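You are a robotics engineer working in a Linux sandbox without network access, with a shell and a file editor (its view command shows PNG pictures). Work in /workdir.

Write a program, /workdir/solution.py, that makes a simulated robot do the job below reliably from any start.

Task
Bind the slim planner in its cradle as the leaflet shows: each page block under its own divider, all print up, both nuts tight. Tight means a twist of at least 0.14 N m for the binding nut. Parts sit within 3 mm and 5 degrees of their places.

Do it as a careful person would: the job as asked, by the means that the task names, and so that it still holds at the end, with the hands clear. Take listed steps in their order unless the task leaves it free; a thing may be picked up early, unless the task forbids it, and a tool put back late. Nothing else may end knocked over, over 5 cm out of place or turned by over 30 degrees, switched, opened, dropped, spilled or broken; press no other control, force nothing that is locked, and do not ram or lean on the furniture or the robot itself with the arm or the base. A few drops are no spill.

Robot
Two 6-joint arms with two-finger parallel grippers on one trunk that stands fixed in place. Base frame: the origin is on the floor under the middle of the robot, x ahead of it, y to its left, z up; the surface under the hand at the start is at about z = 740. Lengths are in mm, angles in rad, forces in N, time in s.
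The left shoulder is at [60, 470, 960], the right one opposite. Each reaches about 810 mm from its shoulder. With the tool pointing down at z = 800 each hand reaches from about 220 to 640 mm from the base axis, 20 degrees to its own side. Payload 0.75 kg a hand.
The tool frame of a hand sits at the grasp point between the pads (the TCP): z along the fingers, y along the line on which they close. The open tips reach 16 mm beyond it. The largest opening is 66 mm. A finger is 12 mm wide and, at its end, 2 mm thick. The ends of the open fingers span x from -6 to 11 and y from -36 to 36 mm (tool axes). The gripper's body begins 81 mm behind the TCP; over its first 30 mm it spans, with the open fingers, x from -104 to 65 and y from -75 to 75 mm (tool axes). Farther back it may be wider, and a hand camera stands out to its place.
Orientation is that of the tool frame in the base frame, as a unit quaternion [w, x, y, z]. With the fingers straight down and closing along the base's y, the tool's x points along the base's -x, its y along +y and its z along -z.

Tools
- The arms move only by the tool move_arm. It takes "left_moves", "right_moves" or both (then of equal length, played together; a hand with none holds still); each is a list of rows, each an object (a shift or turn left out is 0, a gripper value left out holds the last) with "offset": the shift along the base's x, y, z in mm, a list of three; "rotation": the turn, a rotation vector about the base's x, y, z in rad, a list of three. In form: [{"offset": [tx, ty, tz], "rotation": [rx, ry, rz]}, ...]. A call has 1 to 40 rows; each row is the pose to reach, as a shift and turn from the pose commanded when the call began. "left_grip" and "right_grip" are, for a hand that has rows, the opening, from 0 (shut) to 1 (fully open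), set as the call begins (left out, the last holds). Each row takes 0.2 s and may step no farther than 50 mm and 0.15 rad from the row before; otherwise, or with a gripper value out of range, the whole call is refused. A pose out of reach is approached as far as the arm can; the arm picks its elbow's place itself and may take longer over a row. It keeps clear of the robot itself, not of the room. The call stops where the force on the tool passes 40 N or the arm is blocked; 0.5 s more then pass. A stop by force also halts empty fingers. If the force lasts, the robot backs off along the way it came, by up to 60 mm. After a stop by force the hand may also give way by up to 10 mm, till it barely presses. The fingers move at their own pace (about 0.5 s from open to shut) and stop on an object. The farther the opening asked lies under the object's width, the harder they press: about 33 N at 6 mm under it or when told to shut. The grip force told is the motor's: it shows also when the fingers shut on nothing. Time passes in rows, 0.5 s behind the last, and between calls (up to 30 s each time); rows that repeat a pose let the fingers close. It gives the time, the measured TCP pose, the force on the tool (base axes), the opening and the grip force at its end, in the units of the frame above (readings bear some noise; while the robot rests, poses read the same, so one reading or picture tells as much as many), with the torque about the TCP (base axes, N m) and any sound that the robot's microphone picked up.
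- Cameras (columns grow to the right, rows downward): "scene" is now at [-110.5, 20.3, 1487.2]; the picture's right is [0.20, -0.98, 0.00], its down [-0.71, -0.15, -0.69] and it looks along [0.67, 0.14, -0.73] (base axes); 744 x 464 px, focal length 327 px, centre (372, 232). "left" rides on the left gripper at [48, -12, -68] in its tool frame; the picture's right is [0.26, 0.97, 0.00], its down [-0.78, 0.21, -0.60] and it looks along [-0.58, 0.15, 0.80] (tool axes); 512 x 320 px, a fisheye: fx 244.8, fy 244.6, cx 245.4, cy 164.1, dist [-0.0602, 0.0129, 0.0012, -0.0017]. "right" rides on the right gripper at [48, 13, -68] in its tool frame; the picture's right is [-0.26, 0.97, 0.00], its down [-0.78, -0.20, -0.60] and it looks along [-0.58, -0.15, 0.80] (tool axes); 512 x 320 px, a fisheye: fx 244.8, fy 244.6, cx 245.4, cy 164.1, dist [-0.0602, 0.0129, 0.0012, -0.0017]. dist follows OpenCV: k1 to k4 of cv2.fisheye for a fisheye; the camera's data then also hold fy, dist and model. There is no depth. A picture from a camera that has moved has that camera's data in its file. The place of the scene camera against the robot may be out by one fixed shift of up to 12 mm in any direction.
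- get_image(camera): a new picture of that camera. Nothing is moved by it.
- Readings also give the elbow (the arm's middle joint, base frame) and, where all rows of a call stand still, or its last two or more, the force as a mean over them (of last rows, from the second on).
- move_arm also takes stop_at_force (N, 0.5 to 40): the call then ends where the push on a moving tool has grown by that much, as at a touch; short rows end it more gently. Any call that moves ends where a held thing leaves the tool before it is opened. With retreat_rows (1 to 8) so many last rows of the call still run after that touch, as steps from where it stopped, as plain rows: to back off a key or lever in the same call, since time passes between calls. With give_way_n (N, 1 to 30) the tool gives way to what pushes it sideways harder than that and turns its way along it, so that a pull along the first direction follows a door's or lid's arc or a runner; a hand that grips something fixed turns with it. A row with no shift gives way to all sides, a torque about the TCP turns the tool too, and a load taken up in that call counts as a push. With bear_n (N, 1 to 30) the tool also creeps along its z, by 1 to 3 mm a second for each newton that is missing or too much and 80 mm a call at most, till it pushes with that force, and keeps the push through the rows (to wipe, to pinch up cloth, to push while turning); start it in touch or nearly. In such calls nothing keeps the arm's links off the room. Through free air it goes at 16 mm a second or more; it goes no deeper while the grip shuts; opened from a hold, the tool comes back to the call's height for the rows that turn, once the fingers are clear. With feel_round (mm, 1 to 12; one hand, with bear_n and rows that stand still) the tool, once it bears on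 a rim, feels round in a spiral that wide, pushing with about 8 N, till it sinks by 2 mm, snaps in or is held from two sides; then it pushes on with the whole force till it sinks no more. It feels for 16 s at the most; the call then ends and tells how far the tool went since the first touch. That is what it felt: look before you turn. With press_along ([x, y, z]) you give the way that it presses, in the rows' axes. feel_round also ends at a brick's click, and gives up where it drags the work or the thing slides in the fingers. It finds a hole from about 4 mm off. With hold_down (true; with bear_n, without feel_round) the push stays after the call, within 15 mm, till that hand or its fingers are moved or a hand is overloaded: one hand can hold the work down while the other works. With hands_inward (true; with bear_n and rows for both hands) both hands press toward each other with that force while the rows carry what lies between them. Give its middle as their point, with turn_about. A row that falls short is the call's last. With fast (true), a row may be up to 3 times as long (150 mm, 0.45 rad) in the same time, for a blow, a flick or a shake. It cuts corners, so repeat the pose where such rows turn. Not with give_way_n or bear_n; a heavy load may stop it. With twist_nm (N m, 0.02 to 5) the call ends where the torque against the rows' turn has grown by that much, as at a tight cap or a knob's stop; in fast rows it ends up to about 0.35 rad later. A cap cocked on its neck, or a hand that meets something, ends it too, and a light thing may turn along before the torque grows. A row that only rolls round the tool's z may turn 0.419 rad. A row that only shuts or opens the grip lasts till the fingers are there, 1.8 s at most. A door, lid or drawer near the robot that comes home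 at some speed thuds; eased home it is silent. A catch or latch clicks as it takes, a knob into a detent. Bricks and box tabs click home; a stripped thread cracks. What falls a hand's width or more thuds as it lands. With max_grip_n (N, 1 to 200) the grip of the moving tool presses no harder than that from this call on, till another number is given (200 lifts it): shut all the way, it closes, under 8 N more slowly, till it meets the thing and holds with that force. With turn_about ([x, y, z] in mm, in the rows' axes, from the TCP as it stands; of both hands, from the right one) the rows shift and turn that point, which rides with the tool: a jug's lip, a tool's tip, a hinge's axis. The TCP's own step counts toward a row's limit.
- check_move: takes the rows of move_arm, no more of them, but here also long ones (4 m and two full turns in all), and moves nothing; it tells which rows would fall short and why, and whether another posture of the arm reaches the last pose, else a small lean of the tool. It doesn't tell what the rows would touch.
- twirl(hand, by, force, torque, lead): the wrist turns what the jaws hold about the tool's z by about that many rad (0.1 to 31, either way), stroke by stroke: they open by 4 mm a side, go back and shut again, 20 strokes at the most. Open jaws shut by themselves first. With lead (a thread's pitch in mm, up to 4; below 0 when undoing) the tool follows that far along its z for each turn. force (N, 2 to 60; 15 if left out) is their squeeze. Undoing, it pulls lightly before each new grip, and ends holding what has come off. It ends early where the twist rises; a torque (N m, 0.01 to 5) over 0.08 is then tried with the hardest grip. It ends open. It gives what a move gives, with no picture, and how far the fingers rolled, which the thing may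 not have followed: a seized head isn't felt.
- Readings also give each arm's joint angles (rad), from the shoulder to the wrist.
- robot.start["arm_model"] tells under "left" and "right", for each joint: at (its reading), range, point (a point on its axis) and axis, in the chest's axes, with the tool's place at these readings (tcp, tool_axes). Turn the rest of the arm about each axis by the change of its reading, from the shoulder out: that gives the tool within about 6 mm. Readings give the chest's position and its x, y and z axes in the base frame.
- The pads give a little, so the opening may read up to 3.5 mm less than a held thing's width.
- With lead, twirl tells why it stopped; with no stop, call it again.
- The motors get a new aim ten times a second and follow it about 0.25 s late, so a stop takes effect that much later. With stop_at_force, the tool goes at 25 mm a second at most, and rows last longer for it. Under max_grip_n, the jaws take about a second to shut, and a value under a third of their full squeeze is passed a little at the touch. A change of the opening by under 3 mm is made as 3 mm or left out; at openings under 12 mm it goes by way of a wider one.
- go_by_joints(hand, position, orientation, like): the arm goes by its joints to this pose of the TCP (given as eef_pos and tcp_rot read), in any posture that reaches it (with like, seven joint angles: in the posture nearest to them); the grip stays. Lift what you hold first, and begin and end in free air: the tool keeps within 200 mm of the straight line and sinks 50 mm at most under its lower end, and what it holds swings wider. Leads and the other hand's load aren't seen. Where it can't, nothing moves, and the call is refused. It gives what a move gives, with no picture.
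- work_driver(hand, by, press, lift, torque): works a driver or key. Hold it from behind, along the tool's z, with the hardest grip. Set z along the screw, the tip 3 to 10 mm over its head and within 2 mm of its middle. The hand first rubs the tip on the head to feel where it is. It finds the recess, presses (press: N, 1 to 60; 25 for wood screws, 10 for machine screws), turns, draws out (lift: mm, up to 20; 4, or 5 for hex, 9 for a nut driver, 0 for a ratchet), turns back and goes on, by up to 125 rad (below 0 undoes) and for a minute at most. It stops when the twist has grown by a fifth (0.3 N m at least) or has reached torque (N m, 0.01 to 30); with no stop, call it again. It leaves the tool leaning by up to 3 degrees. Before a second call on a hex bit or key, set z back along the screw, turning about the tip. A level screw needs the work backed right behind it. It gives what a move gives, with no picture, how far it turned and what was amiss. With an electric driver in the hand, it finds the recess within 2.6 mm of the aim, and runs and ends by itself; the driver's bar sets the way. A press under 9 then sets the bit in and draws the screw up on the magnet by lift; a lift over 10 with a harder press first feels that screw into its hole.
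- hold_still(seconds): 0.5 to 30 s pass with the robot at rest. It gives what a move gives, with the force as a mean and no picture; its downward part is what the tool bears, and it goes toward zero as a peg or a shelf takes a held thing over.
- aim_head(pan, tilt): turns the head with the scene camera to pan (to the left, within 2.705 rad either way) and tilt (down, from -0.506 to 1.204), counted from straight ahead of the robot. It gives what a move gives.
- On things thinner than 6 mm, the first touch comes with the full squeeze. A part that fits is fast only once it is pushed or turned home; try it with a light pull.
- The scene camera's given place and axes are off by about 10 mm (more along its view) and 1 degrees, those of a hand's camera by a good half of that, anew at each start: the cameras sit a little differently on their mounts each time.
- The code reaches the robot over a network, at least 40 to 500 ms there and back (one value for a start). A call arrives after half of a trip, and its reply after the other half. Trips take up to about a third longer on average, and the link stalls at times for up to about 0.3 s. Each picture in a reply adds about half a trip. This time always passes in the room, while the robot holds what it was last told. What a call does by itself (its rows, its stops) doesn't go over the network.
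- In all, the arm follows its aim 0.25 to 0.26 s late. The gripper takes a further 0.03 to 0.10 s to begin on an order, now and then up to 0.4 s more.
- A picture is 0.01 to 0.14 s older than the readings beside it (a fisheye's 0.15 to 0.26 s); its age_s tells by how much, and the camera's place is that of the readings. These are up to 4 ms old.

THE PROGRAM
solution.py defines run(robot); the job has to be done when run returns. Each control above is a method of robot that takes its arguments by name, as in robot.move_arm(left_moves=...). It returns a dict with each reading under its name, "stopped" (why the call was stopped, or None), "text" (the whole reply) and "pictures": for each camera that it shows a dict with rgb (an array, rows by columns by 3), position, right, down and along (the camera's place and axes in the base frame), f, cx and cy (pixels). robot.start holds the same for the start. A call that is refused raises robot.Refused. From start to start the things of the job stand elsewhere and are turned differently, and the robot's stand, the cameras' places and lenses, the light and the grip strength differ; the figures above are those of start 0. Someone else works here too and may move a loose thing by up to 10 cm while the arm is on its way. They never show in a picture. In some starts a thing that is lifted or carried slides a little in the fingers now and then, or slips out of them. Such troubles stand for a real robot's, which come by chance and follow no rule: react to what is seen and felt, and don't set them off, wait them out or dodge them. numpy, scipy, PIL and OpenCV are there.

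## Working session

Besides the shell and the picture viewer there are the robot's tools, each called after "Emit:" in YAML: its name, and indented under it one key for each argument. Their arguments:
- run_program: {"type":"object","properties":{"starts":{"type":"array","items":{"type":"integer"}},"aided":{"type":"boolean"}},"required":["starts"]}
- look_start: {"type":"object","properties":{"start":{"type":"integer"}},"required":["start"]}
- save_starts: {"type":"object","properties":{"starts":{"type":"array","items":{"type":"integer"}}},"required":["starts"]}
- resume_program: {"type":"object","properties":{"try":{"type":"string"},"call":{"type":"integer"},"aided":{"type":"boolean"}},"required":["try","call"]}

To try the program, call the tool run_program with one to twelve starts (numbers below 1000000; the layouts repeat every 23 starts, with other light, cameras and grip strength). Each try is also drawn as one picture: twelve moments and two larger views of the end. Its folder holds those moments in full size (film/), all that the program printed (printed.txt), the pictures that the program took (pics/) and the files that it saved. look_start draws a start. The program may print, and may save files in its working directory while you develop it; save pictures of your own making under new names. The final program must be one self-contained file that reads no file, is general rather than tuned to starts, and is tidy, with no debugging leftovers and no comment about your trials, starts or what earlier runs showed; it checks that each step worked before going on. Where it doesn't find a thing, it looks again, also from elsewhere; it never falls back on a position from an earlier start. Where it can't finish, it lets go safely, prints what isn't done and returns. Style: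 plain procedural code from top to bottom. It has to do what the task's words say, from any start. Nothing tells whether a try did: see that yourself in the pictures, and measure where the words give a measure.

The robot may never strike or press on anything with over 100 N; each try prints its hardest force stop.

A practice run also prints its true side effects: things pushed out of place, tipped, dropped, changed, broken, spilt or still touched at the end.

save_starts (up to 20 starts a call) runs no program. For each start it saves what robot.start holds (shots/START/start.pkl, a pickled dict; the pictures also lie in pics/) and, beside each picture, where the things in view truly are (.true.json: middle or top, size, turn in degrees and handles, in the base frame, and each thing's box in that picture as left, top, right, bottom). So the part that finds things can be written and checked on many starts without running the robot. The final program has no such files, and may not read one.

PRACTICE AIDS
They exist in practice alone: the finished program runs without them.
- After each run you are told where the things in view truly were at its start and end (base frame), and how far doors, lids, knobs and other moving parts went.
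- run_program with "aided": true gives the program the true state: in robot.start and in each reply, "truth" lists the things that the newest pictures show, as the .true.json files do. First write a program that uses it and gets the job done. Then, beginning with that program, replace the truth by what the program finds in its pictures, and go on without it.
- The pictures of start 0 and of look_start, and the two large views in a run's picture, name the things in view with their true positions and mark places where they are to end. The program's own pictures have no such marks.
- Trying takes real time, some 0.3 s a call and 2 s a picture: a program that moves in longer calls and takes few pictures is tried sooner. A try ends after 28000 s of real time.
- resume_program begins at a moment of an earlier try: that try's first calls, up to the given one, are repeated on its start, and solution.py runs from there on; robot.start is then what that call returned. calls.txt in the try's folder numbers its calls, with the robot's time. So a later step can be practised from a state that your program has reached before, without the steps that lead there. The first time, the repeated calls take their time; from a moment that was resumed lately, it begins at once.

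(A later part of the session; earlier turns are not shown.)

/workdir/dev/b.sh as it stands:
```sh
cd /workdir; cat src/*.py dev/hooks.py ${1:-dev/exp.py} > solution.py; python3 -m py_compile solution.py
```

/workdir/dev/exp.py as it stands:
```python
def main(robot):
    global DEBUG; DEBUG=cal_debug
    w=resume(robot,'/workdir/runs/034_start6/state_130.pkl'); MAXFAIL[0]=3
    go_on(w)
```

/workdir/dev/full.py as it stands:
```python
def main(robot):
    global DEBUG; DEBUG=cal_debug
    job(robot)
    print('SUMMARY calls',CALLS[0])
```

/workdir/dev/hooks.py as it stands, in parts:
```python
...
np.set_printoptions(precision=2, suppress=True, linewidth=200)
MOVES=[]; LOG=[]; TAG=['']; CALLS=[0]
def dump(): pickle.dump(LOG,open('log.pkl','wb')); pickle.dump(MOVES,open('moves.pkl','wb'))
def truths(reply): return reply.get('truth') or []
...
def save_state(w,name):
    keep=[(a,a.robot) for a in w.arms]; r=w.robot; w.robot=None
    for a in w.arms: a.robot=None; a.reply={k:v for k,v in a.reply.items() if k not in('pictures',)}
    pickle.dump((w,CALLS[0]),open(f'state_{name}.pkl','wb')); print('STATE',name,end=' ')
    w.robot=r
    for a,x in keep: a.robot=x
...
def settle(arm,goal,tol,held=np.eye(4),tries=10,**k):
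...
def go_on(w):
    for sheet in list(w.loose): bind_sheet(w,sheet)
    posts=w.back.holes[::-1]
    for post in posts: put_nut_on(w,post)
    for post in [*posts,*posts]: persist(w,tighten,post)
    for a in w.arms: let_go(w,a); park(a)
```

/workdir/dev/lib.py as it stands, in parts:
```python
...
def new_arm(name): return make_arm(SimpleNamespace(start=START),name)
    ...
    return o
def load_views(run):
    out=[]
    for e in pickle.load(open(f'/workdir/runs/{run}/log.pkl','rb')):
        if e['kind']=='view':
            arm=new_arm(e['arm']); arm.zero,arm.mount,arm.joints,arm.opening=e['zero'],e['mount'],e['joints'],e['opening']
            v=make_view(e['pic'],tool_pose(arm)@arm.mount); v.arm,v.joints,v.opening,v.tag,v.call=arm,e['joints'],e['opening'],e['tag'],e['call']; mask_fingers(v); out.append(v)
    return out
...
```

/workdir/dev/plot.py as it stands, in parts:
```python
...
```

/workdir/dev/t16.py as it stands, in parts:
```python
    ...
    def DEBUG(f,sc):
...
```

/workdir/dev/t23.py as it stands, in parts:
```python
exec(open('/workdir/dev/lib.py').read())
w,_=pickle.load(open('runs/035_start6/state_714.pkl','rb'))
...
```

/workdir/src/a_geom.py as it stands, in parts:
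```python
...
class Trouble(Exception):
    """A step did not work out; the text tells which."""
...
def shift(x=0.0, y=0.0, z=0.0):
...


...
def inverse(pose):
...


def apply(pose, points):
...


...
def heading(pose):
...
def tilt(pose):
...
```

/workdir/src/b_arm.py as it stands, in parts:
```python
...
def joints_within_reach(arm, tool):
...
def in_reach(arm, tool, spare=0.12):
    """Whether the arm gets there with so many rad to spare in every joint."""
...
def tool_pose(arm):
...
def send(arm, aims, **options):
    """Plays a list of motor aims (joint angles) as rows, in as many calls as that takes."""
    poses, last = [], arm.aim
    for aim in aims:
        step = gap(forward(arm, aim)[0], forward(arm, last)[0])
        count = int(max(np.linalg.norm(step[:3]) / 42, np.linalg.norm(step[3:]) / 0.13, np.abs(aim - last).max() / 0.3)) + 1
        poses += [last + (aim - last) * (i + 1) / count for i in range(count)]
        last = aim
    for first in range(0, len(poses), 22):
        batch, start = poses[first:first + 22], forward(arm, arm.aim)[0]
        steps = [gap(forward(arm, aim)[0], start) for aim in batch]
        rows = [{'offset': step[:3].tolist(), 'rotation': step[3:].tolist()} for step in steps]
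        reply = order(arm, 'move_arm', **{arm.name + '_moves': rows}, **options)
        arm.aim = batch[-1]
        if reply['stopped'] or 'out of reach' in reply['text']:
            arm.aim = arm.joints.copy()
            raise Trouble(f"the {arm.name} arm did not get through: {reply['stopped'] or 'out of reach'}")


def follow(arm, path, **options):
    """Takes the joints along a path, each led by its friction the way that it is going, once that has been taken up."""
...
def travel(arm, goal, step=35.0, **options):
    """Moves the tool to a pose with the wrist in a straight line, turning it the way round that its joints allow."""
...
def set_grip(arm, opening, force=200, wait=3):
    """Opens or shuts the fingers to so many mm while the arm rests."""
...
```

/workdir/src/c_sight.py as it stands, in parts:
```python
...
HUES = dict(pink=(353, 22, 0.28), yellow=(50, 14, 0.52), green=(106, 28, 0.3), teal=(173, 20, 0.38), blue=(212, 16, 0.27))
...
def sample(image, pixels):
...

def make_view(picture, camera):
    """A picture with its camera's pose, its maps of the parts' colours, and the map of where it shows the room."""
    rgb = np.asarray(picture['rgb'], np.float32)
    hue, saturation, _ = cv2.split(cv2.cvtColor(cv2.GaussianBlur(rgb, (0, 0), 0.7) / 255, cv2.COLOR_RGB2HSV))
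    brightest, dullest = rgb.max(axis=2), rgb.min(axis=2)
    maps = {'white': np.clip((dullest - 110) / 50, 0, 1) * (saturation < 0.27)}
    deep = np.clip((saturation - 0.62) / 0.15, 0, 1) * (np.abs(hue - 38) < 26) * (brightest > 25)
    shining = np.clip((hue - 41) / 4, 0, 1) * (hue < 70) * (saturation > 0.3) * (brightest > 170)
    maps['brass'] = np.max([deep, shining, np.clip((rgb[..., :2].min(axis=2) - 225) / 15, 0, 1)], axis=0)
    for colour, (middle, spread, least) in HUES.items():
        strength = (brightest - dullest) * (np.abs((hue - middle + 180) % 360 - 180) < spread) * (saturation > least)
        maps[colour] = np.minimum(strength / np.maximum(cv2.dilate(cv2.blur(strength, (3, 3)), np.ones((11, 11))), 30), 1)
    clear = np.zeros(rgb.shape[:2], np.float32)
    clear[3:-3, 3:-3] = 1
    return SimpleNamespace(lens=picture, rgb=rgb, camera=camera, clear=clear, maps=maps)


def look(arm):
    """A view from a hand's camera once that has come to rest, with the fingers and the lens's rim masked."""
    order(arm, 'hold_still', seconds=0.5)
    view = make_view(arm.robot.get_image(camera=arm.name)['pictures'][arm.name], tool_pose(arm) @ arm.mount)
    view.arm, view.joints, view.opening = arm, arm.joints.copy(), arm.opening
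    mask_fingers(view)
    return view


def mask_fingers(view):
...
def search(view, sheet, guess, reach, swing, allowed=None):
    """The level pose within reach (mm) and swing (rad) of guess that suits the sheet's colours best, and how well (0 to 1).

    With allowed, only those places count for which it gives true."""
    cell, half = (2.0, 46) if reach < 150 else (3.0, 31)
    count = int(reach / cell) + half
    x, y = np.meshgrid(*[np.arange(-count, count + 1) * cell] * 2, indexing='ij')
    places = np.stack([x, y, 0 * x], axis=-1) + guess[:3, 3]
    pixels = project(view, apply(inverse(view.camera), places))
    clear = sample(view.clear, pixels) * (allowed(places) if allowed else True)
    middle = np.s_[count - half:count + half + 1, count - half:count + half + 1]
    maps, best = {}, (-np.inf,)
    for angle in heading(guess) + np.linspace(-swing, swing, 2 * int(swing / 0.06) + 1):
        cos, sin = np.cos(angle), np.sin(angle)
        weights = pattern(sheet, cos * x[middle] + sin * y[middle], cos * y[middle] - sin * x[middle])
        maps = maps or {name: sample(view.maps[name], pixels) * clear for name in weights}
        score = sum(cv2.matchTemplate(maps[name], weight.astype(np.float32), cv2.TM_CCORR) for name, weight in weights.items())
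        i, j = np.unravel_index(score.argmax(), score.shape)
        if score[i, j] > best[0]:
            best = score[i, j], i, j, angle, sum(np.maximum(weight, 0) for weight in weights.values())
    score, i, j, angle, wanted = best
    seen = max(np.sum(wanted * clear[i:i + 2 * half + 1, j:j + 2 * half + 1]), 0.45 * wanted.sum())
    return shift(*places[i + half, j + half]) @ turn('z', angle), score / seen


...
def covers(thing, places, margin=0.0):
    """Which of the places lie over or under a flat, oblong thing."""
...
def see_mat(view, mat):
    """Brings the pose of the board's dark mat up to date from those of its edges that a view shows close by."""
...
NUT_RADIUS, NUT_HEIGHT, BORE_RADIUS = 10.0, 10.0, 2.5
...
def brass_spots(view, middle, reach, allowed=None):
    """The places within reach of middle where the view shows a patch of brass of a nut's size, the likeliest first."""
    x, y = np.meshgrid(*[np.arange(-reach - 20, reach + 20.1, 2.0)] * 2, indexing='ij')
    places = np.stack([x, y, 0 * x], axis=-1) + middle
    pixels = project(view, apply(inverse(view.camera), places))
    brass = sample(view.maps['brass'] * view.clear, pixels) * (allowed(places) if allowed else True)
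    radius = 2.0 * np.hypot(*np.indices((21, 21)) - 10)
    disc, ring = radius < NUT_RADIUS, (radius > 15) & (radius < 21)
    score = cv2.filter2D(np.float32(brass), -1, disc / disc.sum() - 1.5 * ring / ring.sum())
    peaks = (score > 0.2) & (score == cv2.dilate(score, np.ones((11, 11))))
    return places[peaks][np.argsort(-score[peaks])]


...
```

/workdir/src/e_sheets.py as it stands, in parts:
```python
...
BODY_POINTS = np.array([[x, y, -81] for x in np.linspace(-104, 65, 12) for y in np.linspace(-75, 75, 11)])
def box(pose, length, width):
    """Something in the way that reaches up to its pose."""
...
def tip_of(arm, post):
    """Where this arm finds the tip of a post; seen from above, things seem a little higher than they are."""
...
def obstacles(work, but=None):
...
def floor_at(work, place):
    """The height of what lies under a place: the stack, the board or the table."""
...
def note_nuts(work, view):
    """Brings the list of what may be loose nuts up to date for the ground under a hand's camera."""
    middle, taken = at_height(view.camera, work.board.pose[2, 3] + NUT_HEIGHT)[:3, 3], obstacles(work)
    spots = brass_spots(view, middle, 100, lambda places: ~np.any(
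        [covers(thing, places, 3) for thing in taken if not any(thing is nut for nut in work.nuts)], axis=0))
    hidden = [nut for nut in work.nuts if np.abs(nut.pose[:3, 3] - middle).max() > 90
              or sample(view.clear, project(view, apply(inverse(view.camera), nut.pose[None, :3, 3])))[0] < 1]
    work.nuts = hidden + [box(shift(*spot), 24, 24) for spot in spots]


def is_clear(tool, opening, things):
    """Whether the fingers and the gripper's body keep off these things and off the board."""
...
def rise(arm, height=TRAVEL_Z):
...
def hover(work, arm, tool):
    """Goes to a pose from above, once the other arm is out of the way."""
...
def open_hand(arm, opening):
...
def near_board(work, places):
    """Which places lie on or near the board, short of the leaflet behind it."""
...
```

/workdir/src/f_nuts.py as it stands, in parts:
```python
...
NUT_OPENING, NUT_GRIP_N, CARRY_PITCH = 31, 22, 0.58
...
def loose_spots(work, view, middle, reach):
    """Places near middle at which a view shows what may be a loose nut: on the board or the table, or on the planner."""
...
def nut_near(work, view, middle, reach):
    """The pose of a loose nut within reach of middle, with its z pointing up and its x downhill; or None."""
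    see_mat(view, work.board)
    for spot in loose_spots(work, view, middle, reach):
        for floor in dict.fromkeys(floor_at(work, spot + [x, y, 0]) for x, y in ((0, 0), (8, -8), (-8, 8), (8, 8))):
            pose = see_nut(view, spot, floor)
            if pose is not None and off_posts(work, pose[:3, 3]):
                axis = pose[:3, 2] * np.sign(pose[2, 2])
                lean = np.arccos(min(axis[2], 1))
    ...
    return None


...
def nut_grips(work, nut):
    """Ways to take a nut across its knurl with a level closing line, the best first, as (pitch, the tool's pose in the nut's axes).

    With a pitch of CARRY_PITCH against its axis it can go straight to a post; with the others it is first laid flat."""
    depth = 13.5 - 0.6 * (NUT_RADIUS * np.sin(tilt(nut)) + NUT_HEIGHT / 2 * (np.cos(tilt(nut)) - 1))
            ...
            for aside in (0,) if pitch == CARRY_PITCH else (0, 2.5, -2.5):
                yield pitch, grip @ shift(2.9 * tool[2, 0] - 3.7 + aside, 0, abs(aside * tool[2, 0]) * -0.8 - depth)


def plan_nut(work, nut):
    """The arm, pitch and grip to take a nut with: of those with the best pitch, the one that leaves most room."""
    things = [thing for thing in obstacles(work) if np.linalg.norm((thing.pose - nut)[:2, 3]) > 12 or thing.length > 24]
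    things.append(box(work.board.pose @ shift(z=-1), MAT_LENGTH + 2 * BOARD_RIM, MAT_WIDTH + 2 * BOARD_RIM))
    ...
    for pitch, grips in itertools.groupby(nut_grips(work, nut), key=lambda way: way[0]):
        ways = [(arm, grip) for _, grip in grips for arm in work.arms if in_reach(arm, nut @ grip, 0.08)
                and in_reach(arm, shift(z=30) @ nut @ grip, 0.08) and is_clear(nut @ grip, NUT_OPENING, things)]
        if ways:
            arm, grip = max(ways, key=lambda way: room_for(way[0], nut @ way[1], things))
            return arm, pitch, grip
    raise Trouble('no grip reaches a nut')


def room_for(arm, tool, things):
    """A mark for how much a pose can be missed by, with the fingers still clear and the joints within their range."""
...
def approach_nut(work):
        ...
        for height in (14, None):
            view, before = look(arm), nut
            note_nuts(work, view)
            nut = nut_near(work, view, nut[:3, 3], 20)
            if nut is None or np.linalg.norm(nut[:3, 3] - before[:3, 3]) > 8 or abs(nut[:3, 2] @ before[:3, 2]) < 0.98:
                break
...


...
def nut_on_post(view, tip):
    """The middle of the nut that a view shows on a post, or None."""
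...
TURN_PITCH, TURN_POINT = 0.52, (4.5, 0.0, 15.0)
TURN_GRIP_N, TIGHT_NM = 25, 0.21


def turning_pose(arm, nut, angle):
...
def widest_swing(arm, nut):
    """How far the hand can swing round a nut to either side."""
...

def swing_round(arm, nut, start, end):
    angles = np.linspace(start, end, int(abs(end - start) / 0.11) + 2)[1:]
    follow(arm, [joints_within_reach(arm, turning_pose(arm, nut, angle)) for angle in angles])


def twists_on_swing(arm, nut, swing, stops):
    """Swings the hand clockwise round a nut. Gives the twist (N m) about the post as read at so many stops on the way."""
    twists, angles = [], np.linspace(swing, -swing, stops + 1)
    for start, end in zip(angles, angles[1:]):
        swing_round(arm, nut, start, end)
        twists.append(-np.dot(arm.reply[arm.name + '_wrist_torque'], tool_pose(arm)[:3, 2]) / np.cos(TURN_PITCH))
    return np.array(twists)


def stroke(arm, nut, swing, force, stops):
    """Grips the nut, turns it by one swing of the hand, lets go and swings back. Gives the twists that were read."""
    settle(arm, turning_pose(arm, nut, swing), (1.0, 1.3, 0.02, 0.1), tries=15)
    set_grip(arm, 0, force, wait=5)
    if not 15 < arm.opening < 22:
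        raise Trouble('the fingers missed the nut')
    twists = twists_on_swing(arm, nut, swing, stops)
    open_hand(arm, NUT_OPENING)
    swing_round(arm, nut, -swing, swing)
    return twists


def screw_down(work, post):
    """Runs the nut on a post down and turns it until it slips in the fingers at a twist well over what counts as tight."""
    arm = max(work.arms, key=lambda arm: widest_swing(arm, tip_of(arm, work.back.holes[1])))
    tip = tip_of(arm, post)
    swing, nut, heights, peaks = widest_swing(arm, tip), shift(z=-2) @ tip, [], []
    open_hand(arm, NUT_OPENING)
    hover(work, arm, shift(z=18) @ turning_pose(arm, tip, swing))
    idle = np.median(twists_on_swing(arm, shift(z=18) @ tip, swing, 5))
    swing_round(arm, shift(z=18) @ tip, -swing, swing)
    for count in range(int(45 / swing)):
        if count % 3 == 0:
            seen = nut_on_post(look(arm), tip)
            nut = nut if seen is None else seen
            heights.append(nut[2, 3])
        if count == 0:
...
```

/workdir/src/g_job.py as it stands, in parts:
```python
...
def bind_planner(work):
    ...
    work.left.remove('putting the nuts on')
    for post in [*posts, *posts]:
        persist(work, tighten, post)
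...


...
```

```bash
cd /workdir; cut -c1-260 runs/033_start0/printed.txt | head -120
```

```text
0.8 0.30000000000000004
   on post [-0.39 -0.51  0.25] 0.93 0.75
   stroke 0 [-0.04 -0.05]
   stroke 1 [-0.04 -0.04]
   stroke 2 [0.01 0.01]
   on post [-0.92 -0.78 -0.16] 0.95 0.8
   stroke 3 [-0.06  0.  ]
   stroke 4 [-0.05 -0.03]
   stroke 5 [-0.04 -0.07]
   on post [-1.26 -0.17 -0.86] 0.92 0.77
  [732] settle failed (1.0, 1.0, 0.02, 0.1) [ 2.8   1.24  3.01 -0.21  0.07 -0.01]
   stroke 6 [-0.05 -0.04]
   stroke 7 [-0.04 -0.09]
   stroke 8 [ 0.01 -0.05]
   on post [-1.02  0.07 -1.82] 0.9 0.82
   stroke 9 [-0.02 -0.01]
   stroke 10 [-0.04  0.03]
   stroke 11 [-0.12  0.02]
   on post [-1.21 -0.07 -2.27] 0.86 0.74
   stroke 12 [-0.04  0.  ]
   stroke 13 [-0.   -0.06]
   stroke 14 [0.02 0.01]
   on post [-0.97  0.07 -2.79] 0.93 0.82
   stroke 15 [-0.03 -0.01]
   stroke 16 [ 0.01 -0.02]
   stroke 17 [-0.01  0.03]
   on post [-1.75  0.13 -3.27] 0.86 0.71
   stroke 18 [-0.05  0.05]
   stroke 19 [-0.08  0.  ]
   stroke 20 [-0.05 -0.07]
   on post [-1.42  0.04 -3.72] 0.81 0.59
   stroke 21 [-0.05 -0.  ]
   stroke 22 [-0.04  0.02]
   stroke 23 [-0.02  0.22]
   on post [-1.3  -0.33 -4.25] 0.76 0.63
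   stroke 24 [ 0.21  0.03 -0.03  0.2   0.09 -0.04  0.08]
   stroke 25 [ 0.16 -0.01 -0.03  0.13  0.07  0.02  0.05]
   stroke 26 [ 0.25  0.07 -0.05  0.11  0.08 -0.04 -0.05]
   on post [-1.19 -0.69 -4.21] 0.73 0.51
True
   TRUE nding nut [535.0, 21.0, 810.0] yaw 110.0 tilt 0 z [805.0, 815.0] | nding nut [435.0, 21.0, 814.0] yaw -101.0 tilt 0 z [809.0, 819.0]
1.25 1.1500000000000001
   on post [-0.85  0.35 -0.17] 0.88 0.74
   stroke 0 [-0.04  0.03]
   stroke 1 [-0.01 -0.01]
   stroke 2 [-0.07 -0.02]
   on post [-1.01 -0.   -0.7 ] 0.93 0.82
   stroke 3 [-0.08 -0.03]
   stroke 4 [-0.04  0.07]
   stroke 5 [-0.04  0.03]
   on post [-1.12 -0.35 -1.77] 0.92 0.81
   stroke 6 [-0.06 -0.01]
   stroke 7 [-0.1   0.04]
   stroke 8 [-0.14  0.07]
   on post [-0.58 -0.4  -2.83] 0.93 0.79
   stroke 9 [-0.1   0.02]
   stroke 10 [-0.1  -0.01]
   stroke 11 [-0.1  -0.01]
   on post [-0.51 -0.41 -3.8 ] 0.8 0.73
   stroke 12 [-0.05  0.05]
   stroke 13 [-0.05  0.02]
   stroke 14 [-0.05  0.06]
   on post [-0.52 -0.63 -4.48] 0.77 0.63
   stroke 15 [-0.07  0.13]
   stroke 16 [ 0.12  0.16  0.19  0.03 -0.04 -0.04  0.15  0.09 -0.02  0.22  0.21]
   stroke 17 [ 0.13 -0.07  0.15  0.08  0.01 -0.09  0.21  0.02  0.02  0.26  0.22]
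   on post [-0.44  0.09 -4.84] 0.8 0.55
True
   TRUE nding nut [535.0, 20.0, 810.0] yaw 110.0 tilt 0 z [805.0, 815.0] | nding nut [435.0, 21.0, 810.0] yaw -130.0 tilt 0 z [805.0, 815.0]
```

```bash
cd /workdir; python3 - <<'E'
p='src/c_sight.py'; s=open(p).read()
old=s[s.index('def make_view'):s.index('def look(arm)')]
new='''def colour_map(rgb, colour):
    """How much (0 to 1) each pixel has this colour."""
    hue, saturation, _ = cv2.split(cv2.cvtColor(cv2.GaussianBlur(rgb, (0, 0), 0.7) / 255, cv2.COLOR_RGB2HSV))
    red, green, blue = cv2.split(rgb)
    brightest, dullest = np.max([red, green, blue], axis=0), np.min([red, green, blue], axis=0)
    if colour == 'white':
        return np.clip((dullest - 110) / 50, 0, 1) * (saturation < 0.27)
    if colour == 'brass':
        deep = np.clip((saturation - 0.62) / 0.15, 0, 1) * (np.abs(hue - 38) < 26) * (brightest > 25)
        shining = np.clip((hue - 41) / 4, 0, 1) * (hue < 70) * (saturation > 0.3) * (brightest > 170)
        return np.max([deep, shining, np.clip((np.minimum(red, green) - 225) / 15, 0, 1)], axis=0)
    middle, spread, least = HUES[colour]
    strength = (brightest - dullest) * (np.abs((hue - middle + 180) % 360 - 180) < spread) * (saturation > least)
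    return np.minimum(strength / np.maximum(cv2.dilate(cv2.blur(strength, (3, 3)), np.ones((11, 11))), 30), 1)


def make_view(picture, camera):
    """A picture with its camera's pose, its map of brass, and the map of where it shows the room."""
    rgb = np.asarray(picture['rgb'], np.float32)
    clear = np.zeros(rgb.shape[:2], np.float32)
    clear[3:-3, 3:-3] = 1
    return SimpleNamespace(lens=picture, rgb=rgb, camera=camera, clear=clear, brass=colour_map(rgb, 'brass'))


'''
s=s.replace(old,new)
s=s.replace("view.maps['brass']","view.brass").replace("sample(view.maps[name], pixels)","sample(colour_map(view.rgb, name), pixels)")
open(p,'w').write(s)

p='src/f_nuts.py'; s=open(p).read()
s=s.replace("yield pitch, grip @ shift(2.9 * tool[2, 0] - 3.7 + aside, 0, abs(aside * tool[2, 0]) * -0.8 - depth)","yield pitch, aside, grip @ shift(2.9 * tool[2, 0] - 3.7 + aside, 0, -0.8 * abs(aside * tool[2, 0]) - depth)")
s=s.replace('''    """Ways to take a nut across its knurl with a level closing line, the best first, as (pitch, the tool's pose in the nut's axes).

''','''    """Ways to take a nut across its knurl with a level closing line, as (pitch, mm off its middle, the tool's pose in its axes).

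''')
s=s.replace('''        ways = [(arm, grip) for _, grip in grips for arm in work.arms if in_reach(arm, nut @ grip, 0.08)
                and in_reach(arm, shift(z=30) @ nut @ grip, 0.08) and is_clear(nut @ grip, NUT_OPENING, things)]
        if ways:
            arm, grip = max(ways, key=lambda way: room_for(way[0], nut @ way[1], things))
            return arm, pitch, grip
''','''        ways = [(room_for(arm, nut @ grip, things) - 0.4 * abs(aside), arm, grip) for _, aside, grip in grips for arm in work.arms
                if all(in_reach(arm, shift(z=z) @ nut @ grip, 0.08) for z in (0, 30)) and is_clear(nut @ grip, NUT_OPENING, things)]
        if ways:
            _, arm, grip = max(ways, key=lambda way: way[0])
            return arm, pitch, grip
''')
old=s[s.index('def swing_round'):]
new='''def swing_round(arm, nut, start, end):
    angles = np.linspace(start, end, int(abs(end - start) / 0.135) + 2)[1:]
    follow(arm, [joints_within_reach(arm, turning_pose(arm, nut, angle)) for angle in angles])


def twists_on_swing(arm, nut, swing, stops):
    """Swings the hand clockwise round a nut. Gives the twist (N m) about the post as read at so many stops on the way."""
    twists, angles = [], np.linspace(swing, -swing, stops + 1)
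    for start, end in zip(angles, angles[1:]):
        swing_round(arm, nut, start, end)
        twists.append(-np.dot(arm.reply[arm.name + '_wrist_torque'], tool_pose(arm)[:3, 2]) / np.cos(TURN_PITCH))
    return np.array(twists)


def stroke(arm, nut, swing, force, stops):
    """Grips the nut, turns it by one swing of the hand, lets go and swings back. Gives the twists that were read."""
    settle(arm, turning_pose(arm, nut, swing), (1.2, 1.3, 0.025, 0.1), tries=15)
    set_grip(arm, 0, force, wait=5)
    if not 15 < arm.opening < 22:
        raise Trouble('the fingers missed the nut')
    twists = twists_on_swing(arm, nut, swing, stops)
    open_hand(arm, NUT_OPENING)
    swing_round(arm, nut, -swing, swing)
    return twists


def screw_down(work, post):
    """Runs the nut on a post down and turns it until it slips in the fingers at a twist well over what counts as tight."""
    arm = max(work.arms, key=lambda arm: widest_swing(arm, tip_of(arm, work.back.holes[1])))
    tip = tip_of(arm, post)
    swing, nut, peaks = widest_swing(arm, tip), shift(z=-2) @ tip, []
    open_hand(arm, NUT_OPENING)
    hover(work, arm, shift(z=18) @ turning_pose(arm, tip, swing))
    idle = np.median(twists_on_swing(arm, shift(z=18) @ tip, swing, 5))
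    swing_round(arm, shift(z=18) @ tip, -swing, swing)
    for count in range(int(RUN_DOWN / swing) + 6):
        if count % 3 == 0:
            seen = nut_on_post(look(arm), tip)
            nut = nut if seen is None else seen
        if count == 0:
            travel(arm, turning_pose(arm, nut, swing), step=6)
        nearly_down = peaks or nut[2, 3] < tip[2, 3] - 3.8 or 2 * swing * count > RUN_DOWN
        twists = stroke(arm, nut, swing, TURN_GRIP_N + 6 * (len(peaks) > 3), int(swing / 0.11) if nearly_down or count == 0 else 1) - idle
        if DEBUG: print('   stroke', count, round(idle, 2), twists.max().round(2), end=';')
        peaks += [twists.max()] * int(twists.max() > 0.7 * TIGHT_NM)
        if np.sum(np.greater(peaks, TIGHT_NM)) >= 2:
            break
    else:
        raise Trouble('a nut does not get tight')
    seen = nut_on_post(look(arm), tip)
    rise(arm)
    if (nut if seen is None else seen)[2, 3] > tip[2, 3] - 1.2:
        raise Trouble('a nut binds before it is down on the cover')
'''
s=s.replace(old,new)
s=s.replace("TURN_GRIP_N, TIGHT_NM = 25, 0.21\n","TURN_GRIP_N, TIGHT_NM, RUN_DOWN = 25, 0.21, 36.0\n")
open(p,'w').write(s)

p='src/b_arm.py'; s=open(p).read()
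s=s.replace("np.linalg.norm(step[3:]) / 0.13,","np.linalg.norm(step[3:]) / 0.142,").replace("range(0, len(poses), 22)","range(0, len(poses), 21)").replace("poses[first:first + 22]","poses[first:first + 21]")
open(p,'w').write(s)
p='src/g_job.py'; s=open(p).read()
s=s.replace("for post in [*posts, *posts]:","for post in [*posts, posts[0]]:")
open(p,'w').write(s)

p='dev/hooks.py'; s=open(p).read()
s=s.replace("MOVES=[]; LOG=[]; TAG=['']; CALLS=[0]\ndef dump(): pickle.dump(LOG,open('log.pkl','wb')); pickle.dump(MOVES,open('moves.pkl','wb'))",
"""class Disk:
    def __init__(s,n): s.n=n
    def append(s,x):
        with open(s.n,'ab') as f: pickle.dump(x,f)
MOVES=Disk('moves.pks'); LOG=Disk('log.pks'); TAG=['']; CALLS=[0]
def dump():
    import resource; print('END calls',CALLS[0],'rss',resource.getrusage(resource.RUSAGE_SELF).ru_maxrss//1024,'cpu',round(time.process_time()),'wall',round(time.time()-T0),'recoveries',FAILS[0])
T0=time.time()""")
s=s.replace("for post in [*posts,*posts]","for post in [*posts,posts[0]]")
s=s.replace("print('STATE',name,end=' ')","print('STATE',name,f'({time.time()-T0:.0f}s)',end=' ')")
open(p,'w').write(s)
p='dev/lib.py'; s=open(p).read()
s=s[:s.index('def load_views')]+'''def entries(run,name='log'):
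    import os
    if os.path.exists(f'/workdir/runs/{run}/{name}.pkl'):
        yield from pickle.load(open(f'/workdir/runs/{run}/{name}.pkl','rb')); return
    f=open(f'/workdir/runs/{run}/{name}.pks','rb')
    while True:
        try: yield pickle.load(f)
        except EOFError: return
def view_of(e):
    arm=new_arm(e['arm']); arm.zero,arm.mount,arm.joints,arm.opening=e['zero'],e['mount'],e['joints'],e['opening']
    v=make_view(e['pic'],tool_pose(arm)@arm.mount); v.arm,v.joints,v.opening,v.tag,v.call=arm,e['joints'],e['opening'],e['tag'],e['call']; mask_fingers(v); return v
def load_views(run,a=0,b=10**9): return [view_of(e) for e in entries(run) if e['kind']=='view' and a<=e['call']<=b]
def state(run,n): return pickle.load(open(f'/workdir/runs/{run}/state_{n}.pkl','rb'))[0]
def lab(im,t):
    im=np.ascontiguousarray(im); cv2.putText(im,t,(4,14),0,.5,(255,255,0)); return im
'''
open(p,'w').write(s)
p='dev/show.py'; s=open(p).read()
s=s.replace("pickle.load(open(f'/workdir/runs/{run}/log.pkl','rb'))","entries(run)")
open(p,'w').write(s)
E
grep -n "maps" src/*.py; python3 dev/t23.py | cut -c1-100; sh dev/b.sh dev/full.py
cat > dev/t26.py <<'E'
exec(open('/workdir/dev/lib.py').read())
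w=state('035_start6',714); w.board.length,w.board.width=750,290
for v in load_views('035_start6',615,645)+load_views('035_start6',740,745):
    if v.tag not in('find_nut','approach_nut'): continue
    mid=np.array([489.7,-394.8,749.8]) if v.call>700 else np.array([647,-390,749.])
    t=time.time(); n=nut_near(w,v,mid,90); print(v.call,n[:3,3],np.degrees(tilt(n)),w.board.pose[:2,3],time.time()-t)
    a,p,g=plan_nut(w,n); print('   ',a.name,p,np.degrees(heading(n@g)),inverse(g)[:3,3])
for e in entries('035_start6'):
    if e['kind']=='scene' and e['call']>600:
        pic=e['pic']; cam=shift(*pic['position']); cam[:3,:3]=Rotation.from_matrix(np.c_[pic['right'],pic['down'],pic['along']]).as_matrix()
        v=make_view(pic,w.head_fix@cam); print(e['call'],np.round(loose_spots(w,v,w.board.pose[:3,3],500)).tolist())
E
python3 dev/t26.py
```

```text
src/c_sight.py:214:    maps, best = {}, (-np.inf,)
src/c_sight.py:218:        maps = maps or {name: sample(colour_map(view.rgb, name), pixels) * clear for name in weights}
src/c_sight.py:219:        score = sum(cv2.matchTemplate(maps[name], weight.astype(np.float32), cv2.TM_CCORR) for name, weight in weights.items())
6e        r p-1.00 h  -90 lean 33 low 742.4 n[ 2.1 10.5] | r p-1.00 h  -90 lean 33 low 742.4 n[ 2.1 
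15e       r p-1.00 h  -90 lean 33 low 742.4 n[ 2.1 10.5] | r p-1.00 h  -90 lean 33 low 742.4 n[ 2.1 
19e       r p-1.00 h  -86 lean 33 low 742.4 n[ 2.1 10.5] | r p-1.00 h  -86 lean 33 low 742.4 n[ 2.1 
13e       r p-1.00 h    0 lean 33 low 742.4 n[ 2.1 10.5] | r p-1.00 h    0 lean 33 low 742.4 n[ 2.1 
6l        r p 0.58 h  -82 lean  7 low 741.9 n[ 3.5 11. ] | r p-0.60 h   98 lean  8 low 742.3 n[ 6.5 
far lean  r p-1.00 h  180 lean 28 low 742.2 n[ 5.1 11. ] | r p-1.00 h  180 lean 28 low 742.2 n[ 5.1 
1f        r p 0.58 h    0 lean 33 low 740.1 n[ 2.1 13.5] | r p 0.58 h    0 lean 33 low 740.1 n[ 2.1 
4f        r p 0.30 h    0 lean 17 low 740.9 n[ 2.8 13.5] | r p 0.30 h    0 lean 17 low 740.9 n[ 2.8 
5f        r p 0.58 h   90 lean 33 low 740.1 n[ 2.1 13.5] | r p 0.58 h   90 lean 33 low 740.1 n[ 2.1 
11f       r p 0.58 h   90 lean 33 low 740.1 n[ 2.1 13.5] | r p 0.58 h   90 lean 33 low 740.1 n[ 2.1 
14f       r p 0.58 h   90 lean 33 low 740.1 n[ 2.1 13.5] | r p 0.58 h   90 lean 33 low 740.1 n[ 2.1 
0         r p 0.58 h    0 lean 33 low 749.1 n[ 2.1 13.5] | r p 0.58 h    0 lean 33 low 749.1 n[ 2.1 
4b        r p 0.58 h  -20 lean 33 low 749.1 n[ 2.1 13.5] | r p 0.58 h  -20 lean 33 low 749.1 n[ 2.1 
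roll      FAIL                                     | FAIL                                     | FAIL
roll2     FAIL                                     | FAIL                                     | FAIL
roll3     r p-1.00 h   45 lean 33 low 744.7 n[-0.4 11.6] | r p-1.00 h   45 lean 33 low 744.7 n[-0.4 
top       r p-1.00 h   45 lean 33 low 751.6 n[ 2.1 10.5] | r p-1.00 h   45 lean 33 low 751.6 n[ 2.1 
619 [ 648.33 -391.61  751.43] 31.02427168307362 [521.38   0.22] 0.1634998321533203
    right 0.58 -86.09612817336043 [ 3.57  0.   10.84]
638 [ 648.11 -391.72  751.26] 31.12109868055613 [520.75  -0.02] 0.16258907318115234
    right 0.58 -83.22582346428474 [ 3.57  0.   10.83]
645 [ 648.01 -391.84  750.96] 29.039115515480116 [519.18  -0.33] 0.16243958473205566
    right 0.58 -83.06387450665677 [ 3.47  0.   10.96]
742 [ 489.75 -394.81  749.36] 88.38385707913272 [522.29  -0.34] 0.16646122932434082Traceback (most recent call last):
  File "/workdir/dev/t26.py", line 7, in <module>
    a,p,g=plan_nut(w,n); print('   ',a.name,p,np.degrees(heading(n@g)),inverse(g)[:3,3])
          ~~~~~~~~^^^^^
  File "<string>", line 1349, in plan_nut
Trouble: no grip reaches a nut
```

```bash
cd /workdir; cat > dev/t27.py <<'E'
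exec(open('/workdir/dev/lib.py').read())
w=state('035_start6',714); w.board.length,w.board.width=750,290
v=load_views('035_start6',742,742)[0]
nut=nut_near(w,v,np.array([489.7,-394.8,749.8]),90)
things=[t for t in obstacles(w) if np.linalg.norm((t.pose - nut)[:2, 3]) > 12 or t.length > 24]
things.append(box(w.board.pose @ shift(z=-1), MAT_LENGTH + 2 * BOARD_RIM, MAT_WIDTH + 2 * BOARD_RIM))
print([n.pose[:3,3] for n in w.nuts])
for p,a,g in nut_grips(w,nut):
    t=nut@g; arm=w.arms[1]
    print(p,a,round(np.degrees(heading(t))),round(180-np.degrees(tilt(t))),[in_reach(arm,shift(z=z)@t,0.08) for z in(0,30)],is_clear(t,31,[]),apply(t,BODY_POINTS)[:,2].min().round(),[ (th.pose[:3,3].round().tolist(),th.length) for th in things if not is_clear(t,31,[th])][:2])
E
python3 dev/t27.py
```

```text
[array([ 373.67, -342.9 ,  759.84]), array([ 505.67, -412.9 ,  759.84]), array([733.11, 108.4 , 759.84]), array([732.41, 116.49, 759.84]), array([716.64, -75.68, 759.84]), array([717.17, -81.49, 759.84]), array([ 745.17, -137.49,  759.84]), array([ 648.69, -392.02,  759.84]), array([ 497.55, -380.68,  759.84]), array([ 525.55, -368.68,  759.84]), array([ 525.55, -366.68,  759.84]), array([ 562.33, -252.11,  759.84]), array([ 498.33, -380.11,  759.84]), array([ 616.33, -158.11,  759.84]), array([ 616.33, -156.11,  759.84]), array([ 616.33, -154.11,  759.84])]
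-1.0 0 -86 31 [np.True_, np.True_] True 773.0 [([506.0, -413.0, 760.0], 24), ([498.0, -381.0, 760.0], 24)]
-1.0 2.5 -86 31 [np.True_, np.True_] True 775.0 [([506.0, -413.0, 760.0], 24), ([498.0, -381.0, 760.0], 24)]
-1.0 -2.5 -86 31 [np.True_, np.True_] True 772.0 [([506.0, -413.0, 760.0], 24), ([498.0, -381.0, 760.0], 24)]
-1.0 0 94 34 [np.True_, np.True_] True 765.0 [([506.0, -413.0, 760.0], 24), ([498.0, -381.0, 760.0], 24)]
-1.0 2.5 94 34 [np.True_, np.True_] True 767.0 [([506.0, -413.0, 760.0], 24), ([498.0, -381.0, 760.0], 24)]
-1.0 -2.5 94 34 [np.True_, np.True_] True 765.0 [([506.0, -413.0, 760.0], 24), ([498.0, -381.0, 760.0], 24)]
1.0 0 94 31 [np.True_, np.True_] True 797.0 [([506.0, -413.0, 760.0], 24), ([498.0, -381.0, 760.0], 24)]
1.0 2.5 94 31 [np.True_, np.True_] True 796.0 [([506.0, -413.0, 760.0], 24), ([498.0, -381.0, 760.0], 24)]
1.0 -2.5 94 31 [np.True_, np.True_] True 799.0 [([506.0, -413.0, 760.0], 24), ([498.0, -381.0, 760.0], 24)]
1.0 0 -86 34 [np.True_, np.True_] True 791.0 [([506.0, -413.0, 760.0], 24), ([498.0, -381.0, 760.0], 24)]
1.0 2.5 -86 34 [np.True_, np.True_] True 791.0 [([506.0, -413.0, 760.0], 24), ([498.0, -381.0, 760.0], 24)]
1.0 -2.5 -86 34 [np.True_, np.True_] True 794.0 [([498.0, -381.0, 760.0], 24), ([498.0, -380.0, 760.0], 24)]
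```

```bash
cd /workdir; python3 - <<'E'
p='src/e_sheets.py'; s=open(p).read()
s=s.replace('''    """Brings the list of what may be loose nuts up to date for the ground under a hand's camera."""''','''    """Brings the list of loose nuts up to date for the ground under a hand's camera."""''')
s=s.replace('''    work.nuts = hidden + [box(shift(*spot), 24, 24) for spot in spots]
''','''    poses = [see_nut(view, spot, floor_at(work, spot)) for spot in spots[:4]]
    seen = [box(shift(*pose[:3, 3] + [0, 0, NUT_HEIGHT / 2]), 24, 24) for pose in poses if pose is not None]
    work.nuts = seen + [nut for nut in hidden if not any(covers(other, nut.pose[:3, 3]) for other in seen)]
''')
s=s.replace('''    spots = brass_spots(view, middle, 100, lambda places: ~np.any(
''','''    spots = brass_spots(view, middle, 100, lambda places: near_board(work, places) & ~np.any(
''')
open(p,'w').write(s)
p='src/f_nuts.py'; s=open(p).read()
s=s.replace("np.linalg.norm((thing.pose - nut)[:2, 3]) > 12 or","np.linalg.norm((thing.pose - nut)[:2, 3]) > 17 or")
open(p,'w').write(s)
E
cat > dev/t28.py <<'E'
exec(open('/workdir/dev/lib.py').read())
_s=see_nut
for run,st in (('035_start6',130),('034_start1',130)):
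  w=state(run,st); w.board.length,w.board.width=750,290; w.nuts=[]
  for e in entries(run):
    if e['kind']=='view' and e['tag'] in('approach','approach_nut'):
        v=view_of(e); t=time.time(); n=[0]
        def see_nut(*a): n[0]+=1; return _s(*a)
        note_nuts(w,v); print(v.call,v.camera[:3,3].round(),n[0],[x.pose[:3,3].round().tolist() for x in w.nuts],round(time.time()-t,2))
E
python3 dev/t28.py
```

```text
135 [ 477. -221.  898.] 0 [] 0.02
140 [ 478. -221.  868.] 0 [] 0.02
181 [491. 309. 889.] 2 [] 0.34
186 [490. 310. 858.] 2 [] 0.33
232 [624. 258. 886.] 0 [] 0.02
235 [623. 257. 857.] 0 [] 0.02
258 [492. 308. 891.] 0 [] 0.02
262 [490. 308. 860.] 0 [] 0.02
315 [ 484. -131.  895.] 0 [] 0.02
318 [ 484. -131.  864.] 0 [] 0.02
361 [489. 220. 891.] 0 [] 0.02
365 [487. 218. 861.] 0 [] 0.02
402 [ 457. -310.  896.] 1 [[489.0, -396.0, 754.0]] 0.18
406 [ 458. -311.  867.] 2 [] 0.33
441 [613. 112. 887.] 0 [] 0.02
445 [612. 112. 862.] 0 [] 0.02
467 [465. 205. 889.] 0 [] 0.02
470 [465. 206. 858.] 0 [] 0.02
507 [487. 130. 890.] 0 [] 0.02
511 [487. 129. 858.] 0 [] 0.02
546 [ 627. -146.  895.] 0 [] 0.02
551 [ 625. -145.  871.] 0 [] 0.02
573 [ 479. -129.  897.] 0 [] 0.02
578 [ 479. -128.  869.] 0 [] 0.02
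645 [ 661. -398.  872.] 1 [[648.0, -392.0, 756.0]] 0.17
649 [ 661. -398.  854.] 1 [[648.0, -392.0, 757.0]] 0.16
686 [ 550. -261.  885.] 4 [[563.0, -252.0, 763.0], [494.0, -386.0, 764.0], [648.0, -392.0, 757.0]] 0.61
690 [ 548. -260.  865.] 2 [[563.0, -252.0, 762.0], [496.0, -379.0, 762.0], [648.0, -392.0, 757.0]] 0.32
135 [ 485. -224.  901.] 0 [] 0.02
139 [ 484. -226.  866.] 0 [] 0.02
178 [493. 306. 898.] 0 [] 0.02
182 [492. 307. 868.] 0 [] 0.02
211 [493. 307. 903.] 1 [] 0.17
214 [494. 305. 868.] 0 [] 0.02
274 [498. -15. 908.] 0 [] 0.02
281 [494. -12. 880.] 1 [] 0.17
302 [493. -12. 906.] 4 [] 0.64
308 [507.  22. 911.] 4 [] 0.62
311 [507.  22. 881.] 4 [] 0.64
327 [492.  32. 915.] 4 [] 0.62
```

```bash
cd /workdir; python3 - <<'E'
p='src/f_nuts.py'; s=open(p).read()
s=s.replace('''    see_mat(view, work.board)
''','''    see_mat(view, work.board)
    note_nuts(work, view)
''')
s=s.replace('''            view, before = look(arm), nut
            note_nuts(work, view)
            nut = nut_near(work, view, nut[:3, 3], 20)
''','''            before, nut = nut, nut_near(work, look(arm), nut[:3, 3], 20)
''')
open(p,'w').write(s)
E
python3 dev/t26.py; sh dev/b.sh dev/full.py; rm -rf runs/00[2-8]_* runs/01[0-5]_* runs/01[89]_* runs/02*
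(while true; do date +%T; free -m | sed -n 2p; sleep 60; done > /tmp/mem.txt 2>&1 &) 
```

```text
619 [ 648.33 -391.61  751.43] 31.02427168307362 [521.38   0.22] 0.3265566825866699
    right 0.58 -86.09612817336043 [ 3.57  0.   10.84]
638 [ 648.11 -391.72  751.26] 31.12109868055613 [520.75  -0.02] 0.48578524589538574
    right 0.58 -83.22582346428474 [ 3.57  0.   10.83]
645 [ 648.01 -391.84  750.96] 29.039115515480116 [519.18  -0.33] 0.3426833152770996
    right 0.58 -83.06387450665677 [ 3.47  0.   10.96]
742 [ 489.75 -394.81  749.36] 88.38385707913272 [522.29  -0.34] 0.7857205867767334
    right -1.0 -85.63574893603155 [ 2.2  -0.   10.42]
614 [[640.0, -400.0, 755.0], [480.0, -406.0, 755.0], [510.0, -226.0, 755.0], [438.0, -206.0, 755.0], [468.0, -10.0, 812.0], [502.0, -12.0, 812.0]]
633 [[640.0, -400.0, 755.0], [480.0, -406.0, 755.0], [510.0, -128.0, 755.0], [438.0, -300.0, 755.0], [470.0, -10.0, 812.0], [504.0, -12.0, 812.0]]
677 [[480.0, -406.0, 755.0], [562.0, -260.0, 755.0], [438.0, -300.0, 755.0], [510.0, -226.0, 755.0], [468.0, -10.0, 812.0], [504.0, -12.0, 812.0]]
724 [[480.0, -406.0, 755.0], [510.0, -130.0, 755.0], [438.0, -300.0, 755.0], [438.0, -206.0, 755.0], [540.0, 20.0, 812.0], [468.0, -10.0, 812.0], [500.0, -12.0, 812.0]]
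756 [[480.0, -406.0, 755.0], [438.0, -304.0, 755.0], [510.0, -126.0, 755.0], [510.0, -224.0, 755.0], [538.0, 20.0, 812.0], [468.0, -10.0, 812.0], [502.0, -12.0, 812.0]]
790 [[480.0, -406.0, 755.0], [510.0, -226.0, 755.0], [510.0, -132.0, 755.0], [438.0, -304.0, 755.0], [538.0, 20.0, 812.0], [468.0, -10.0, 812.0], [502.0, -12.0, 812.0]]
```

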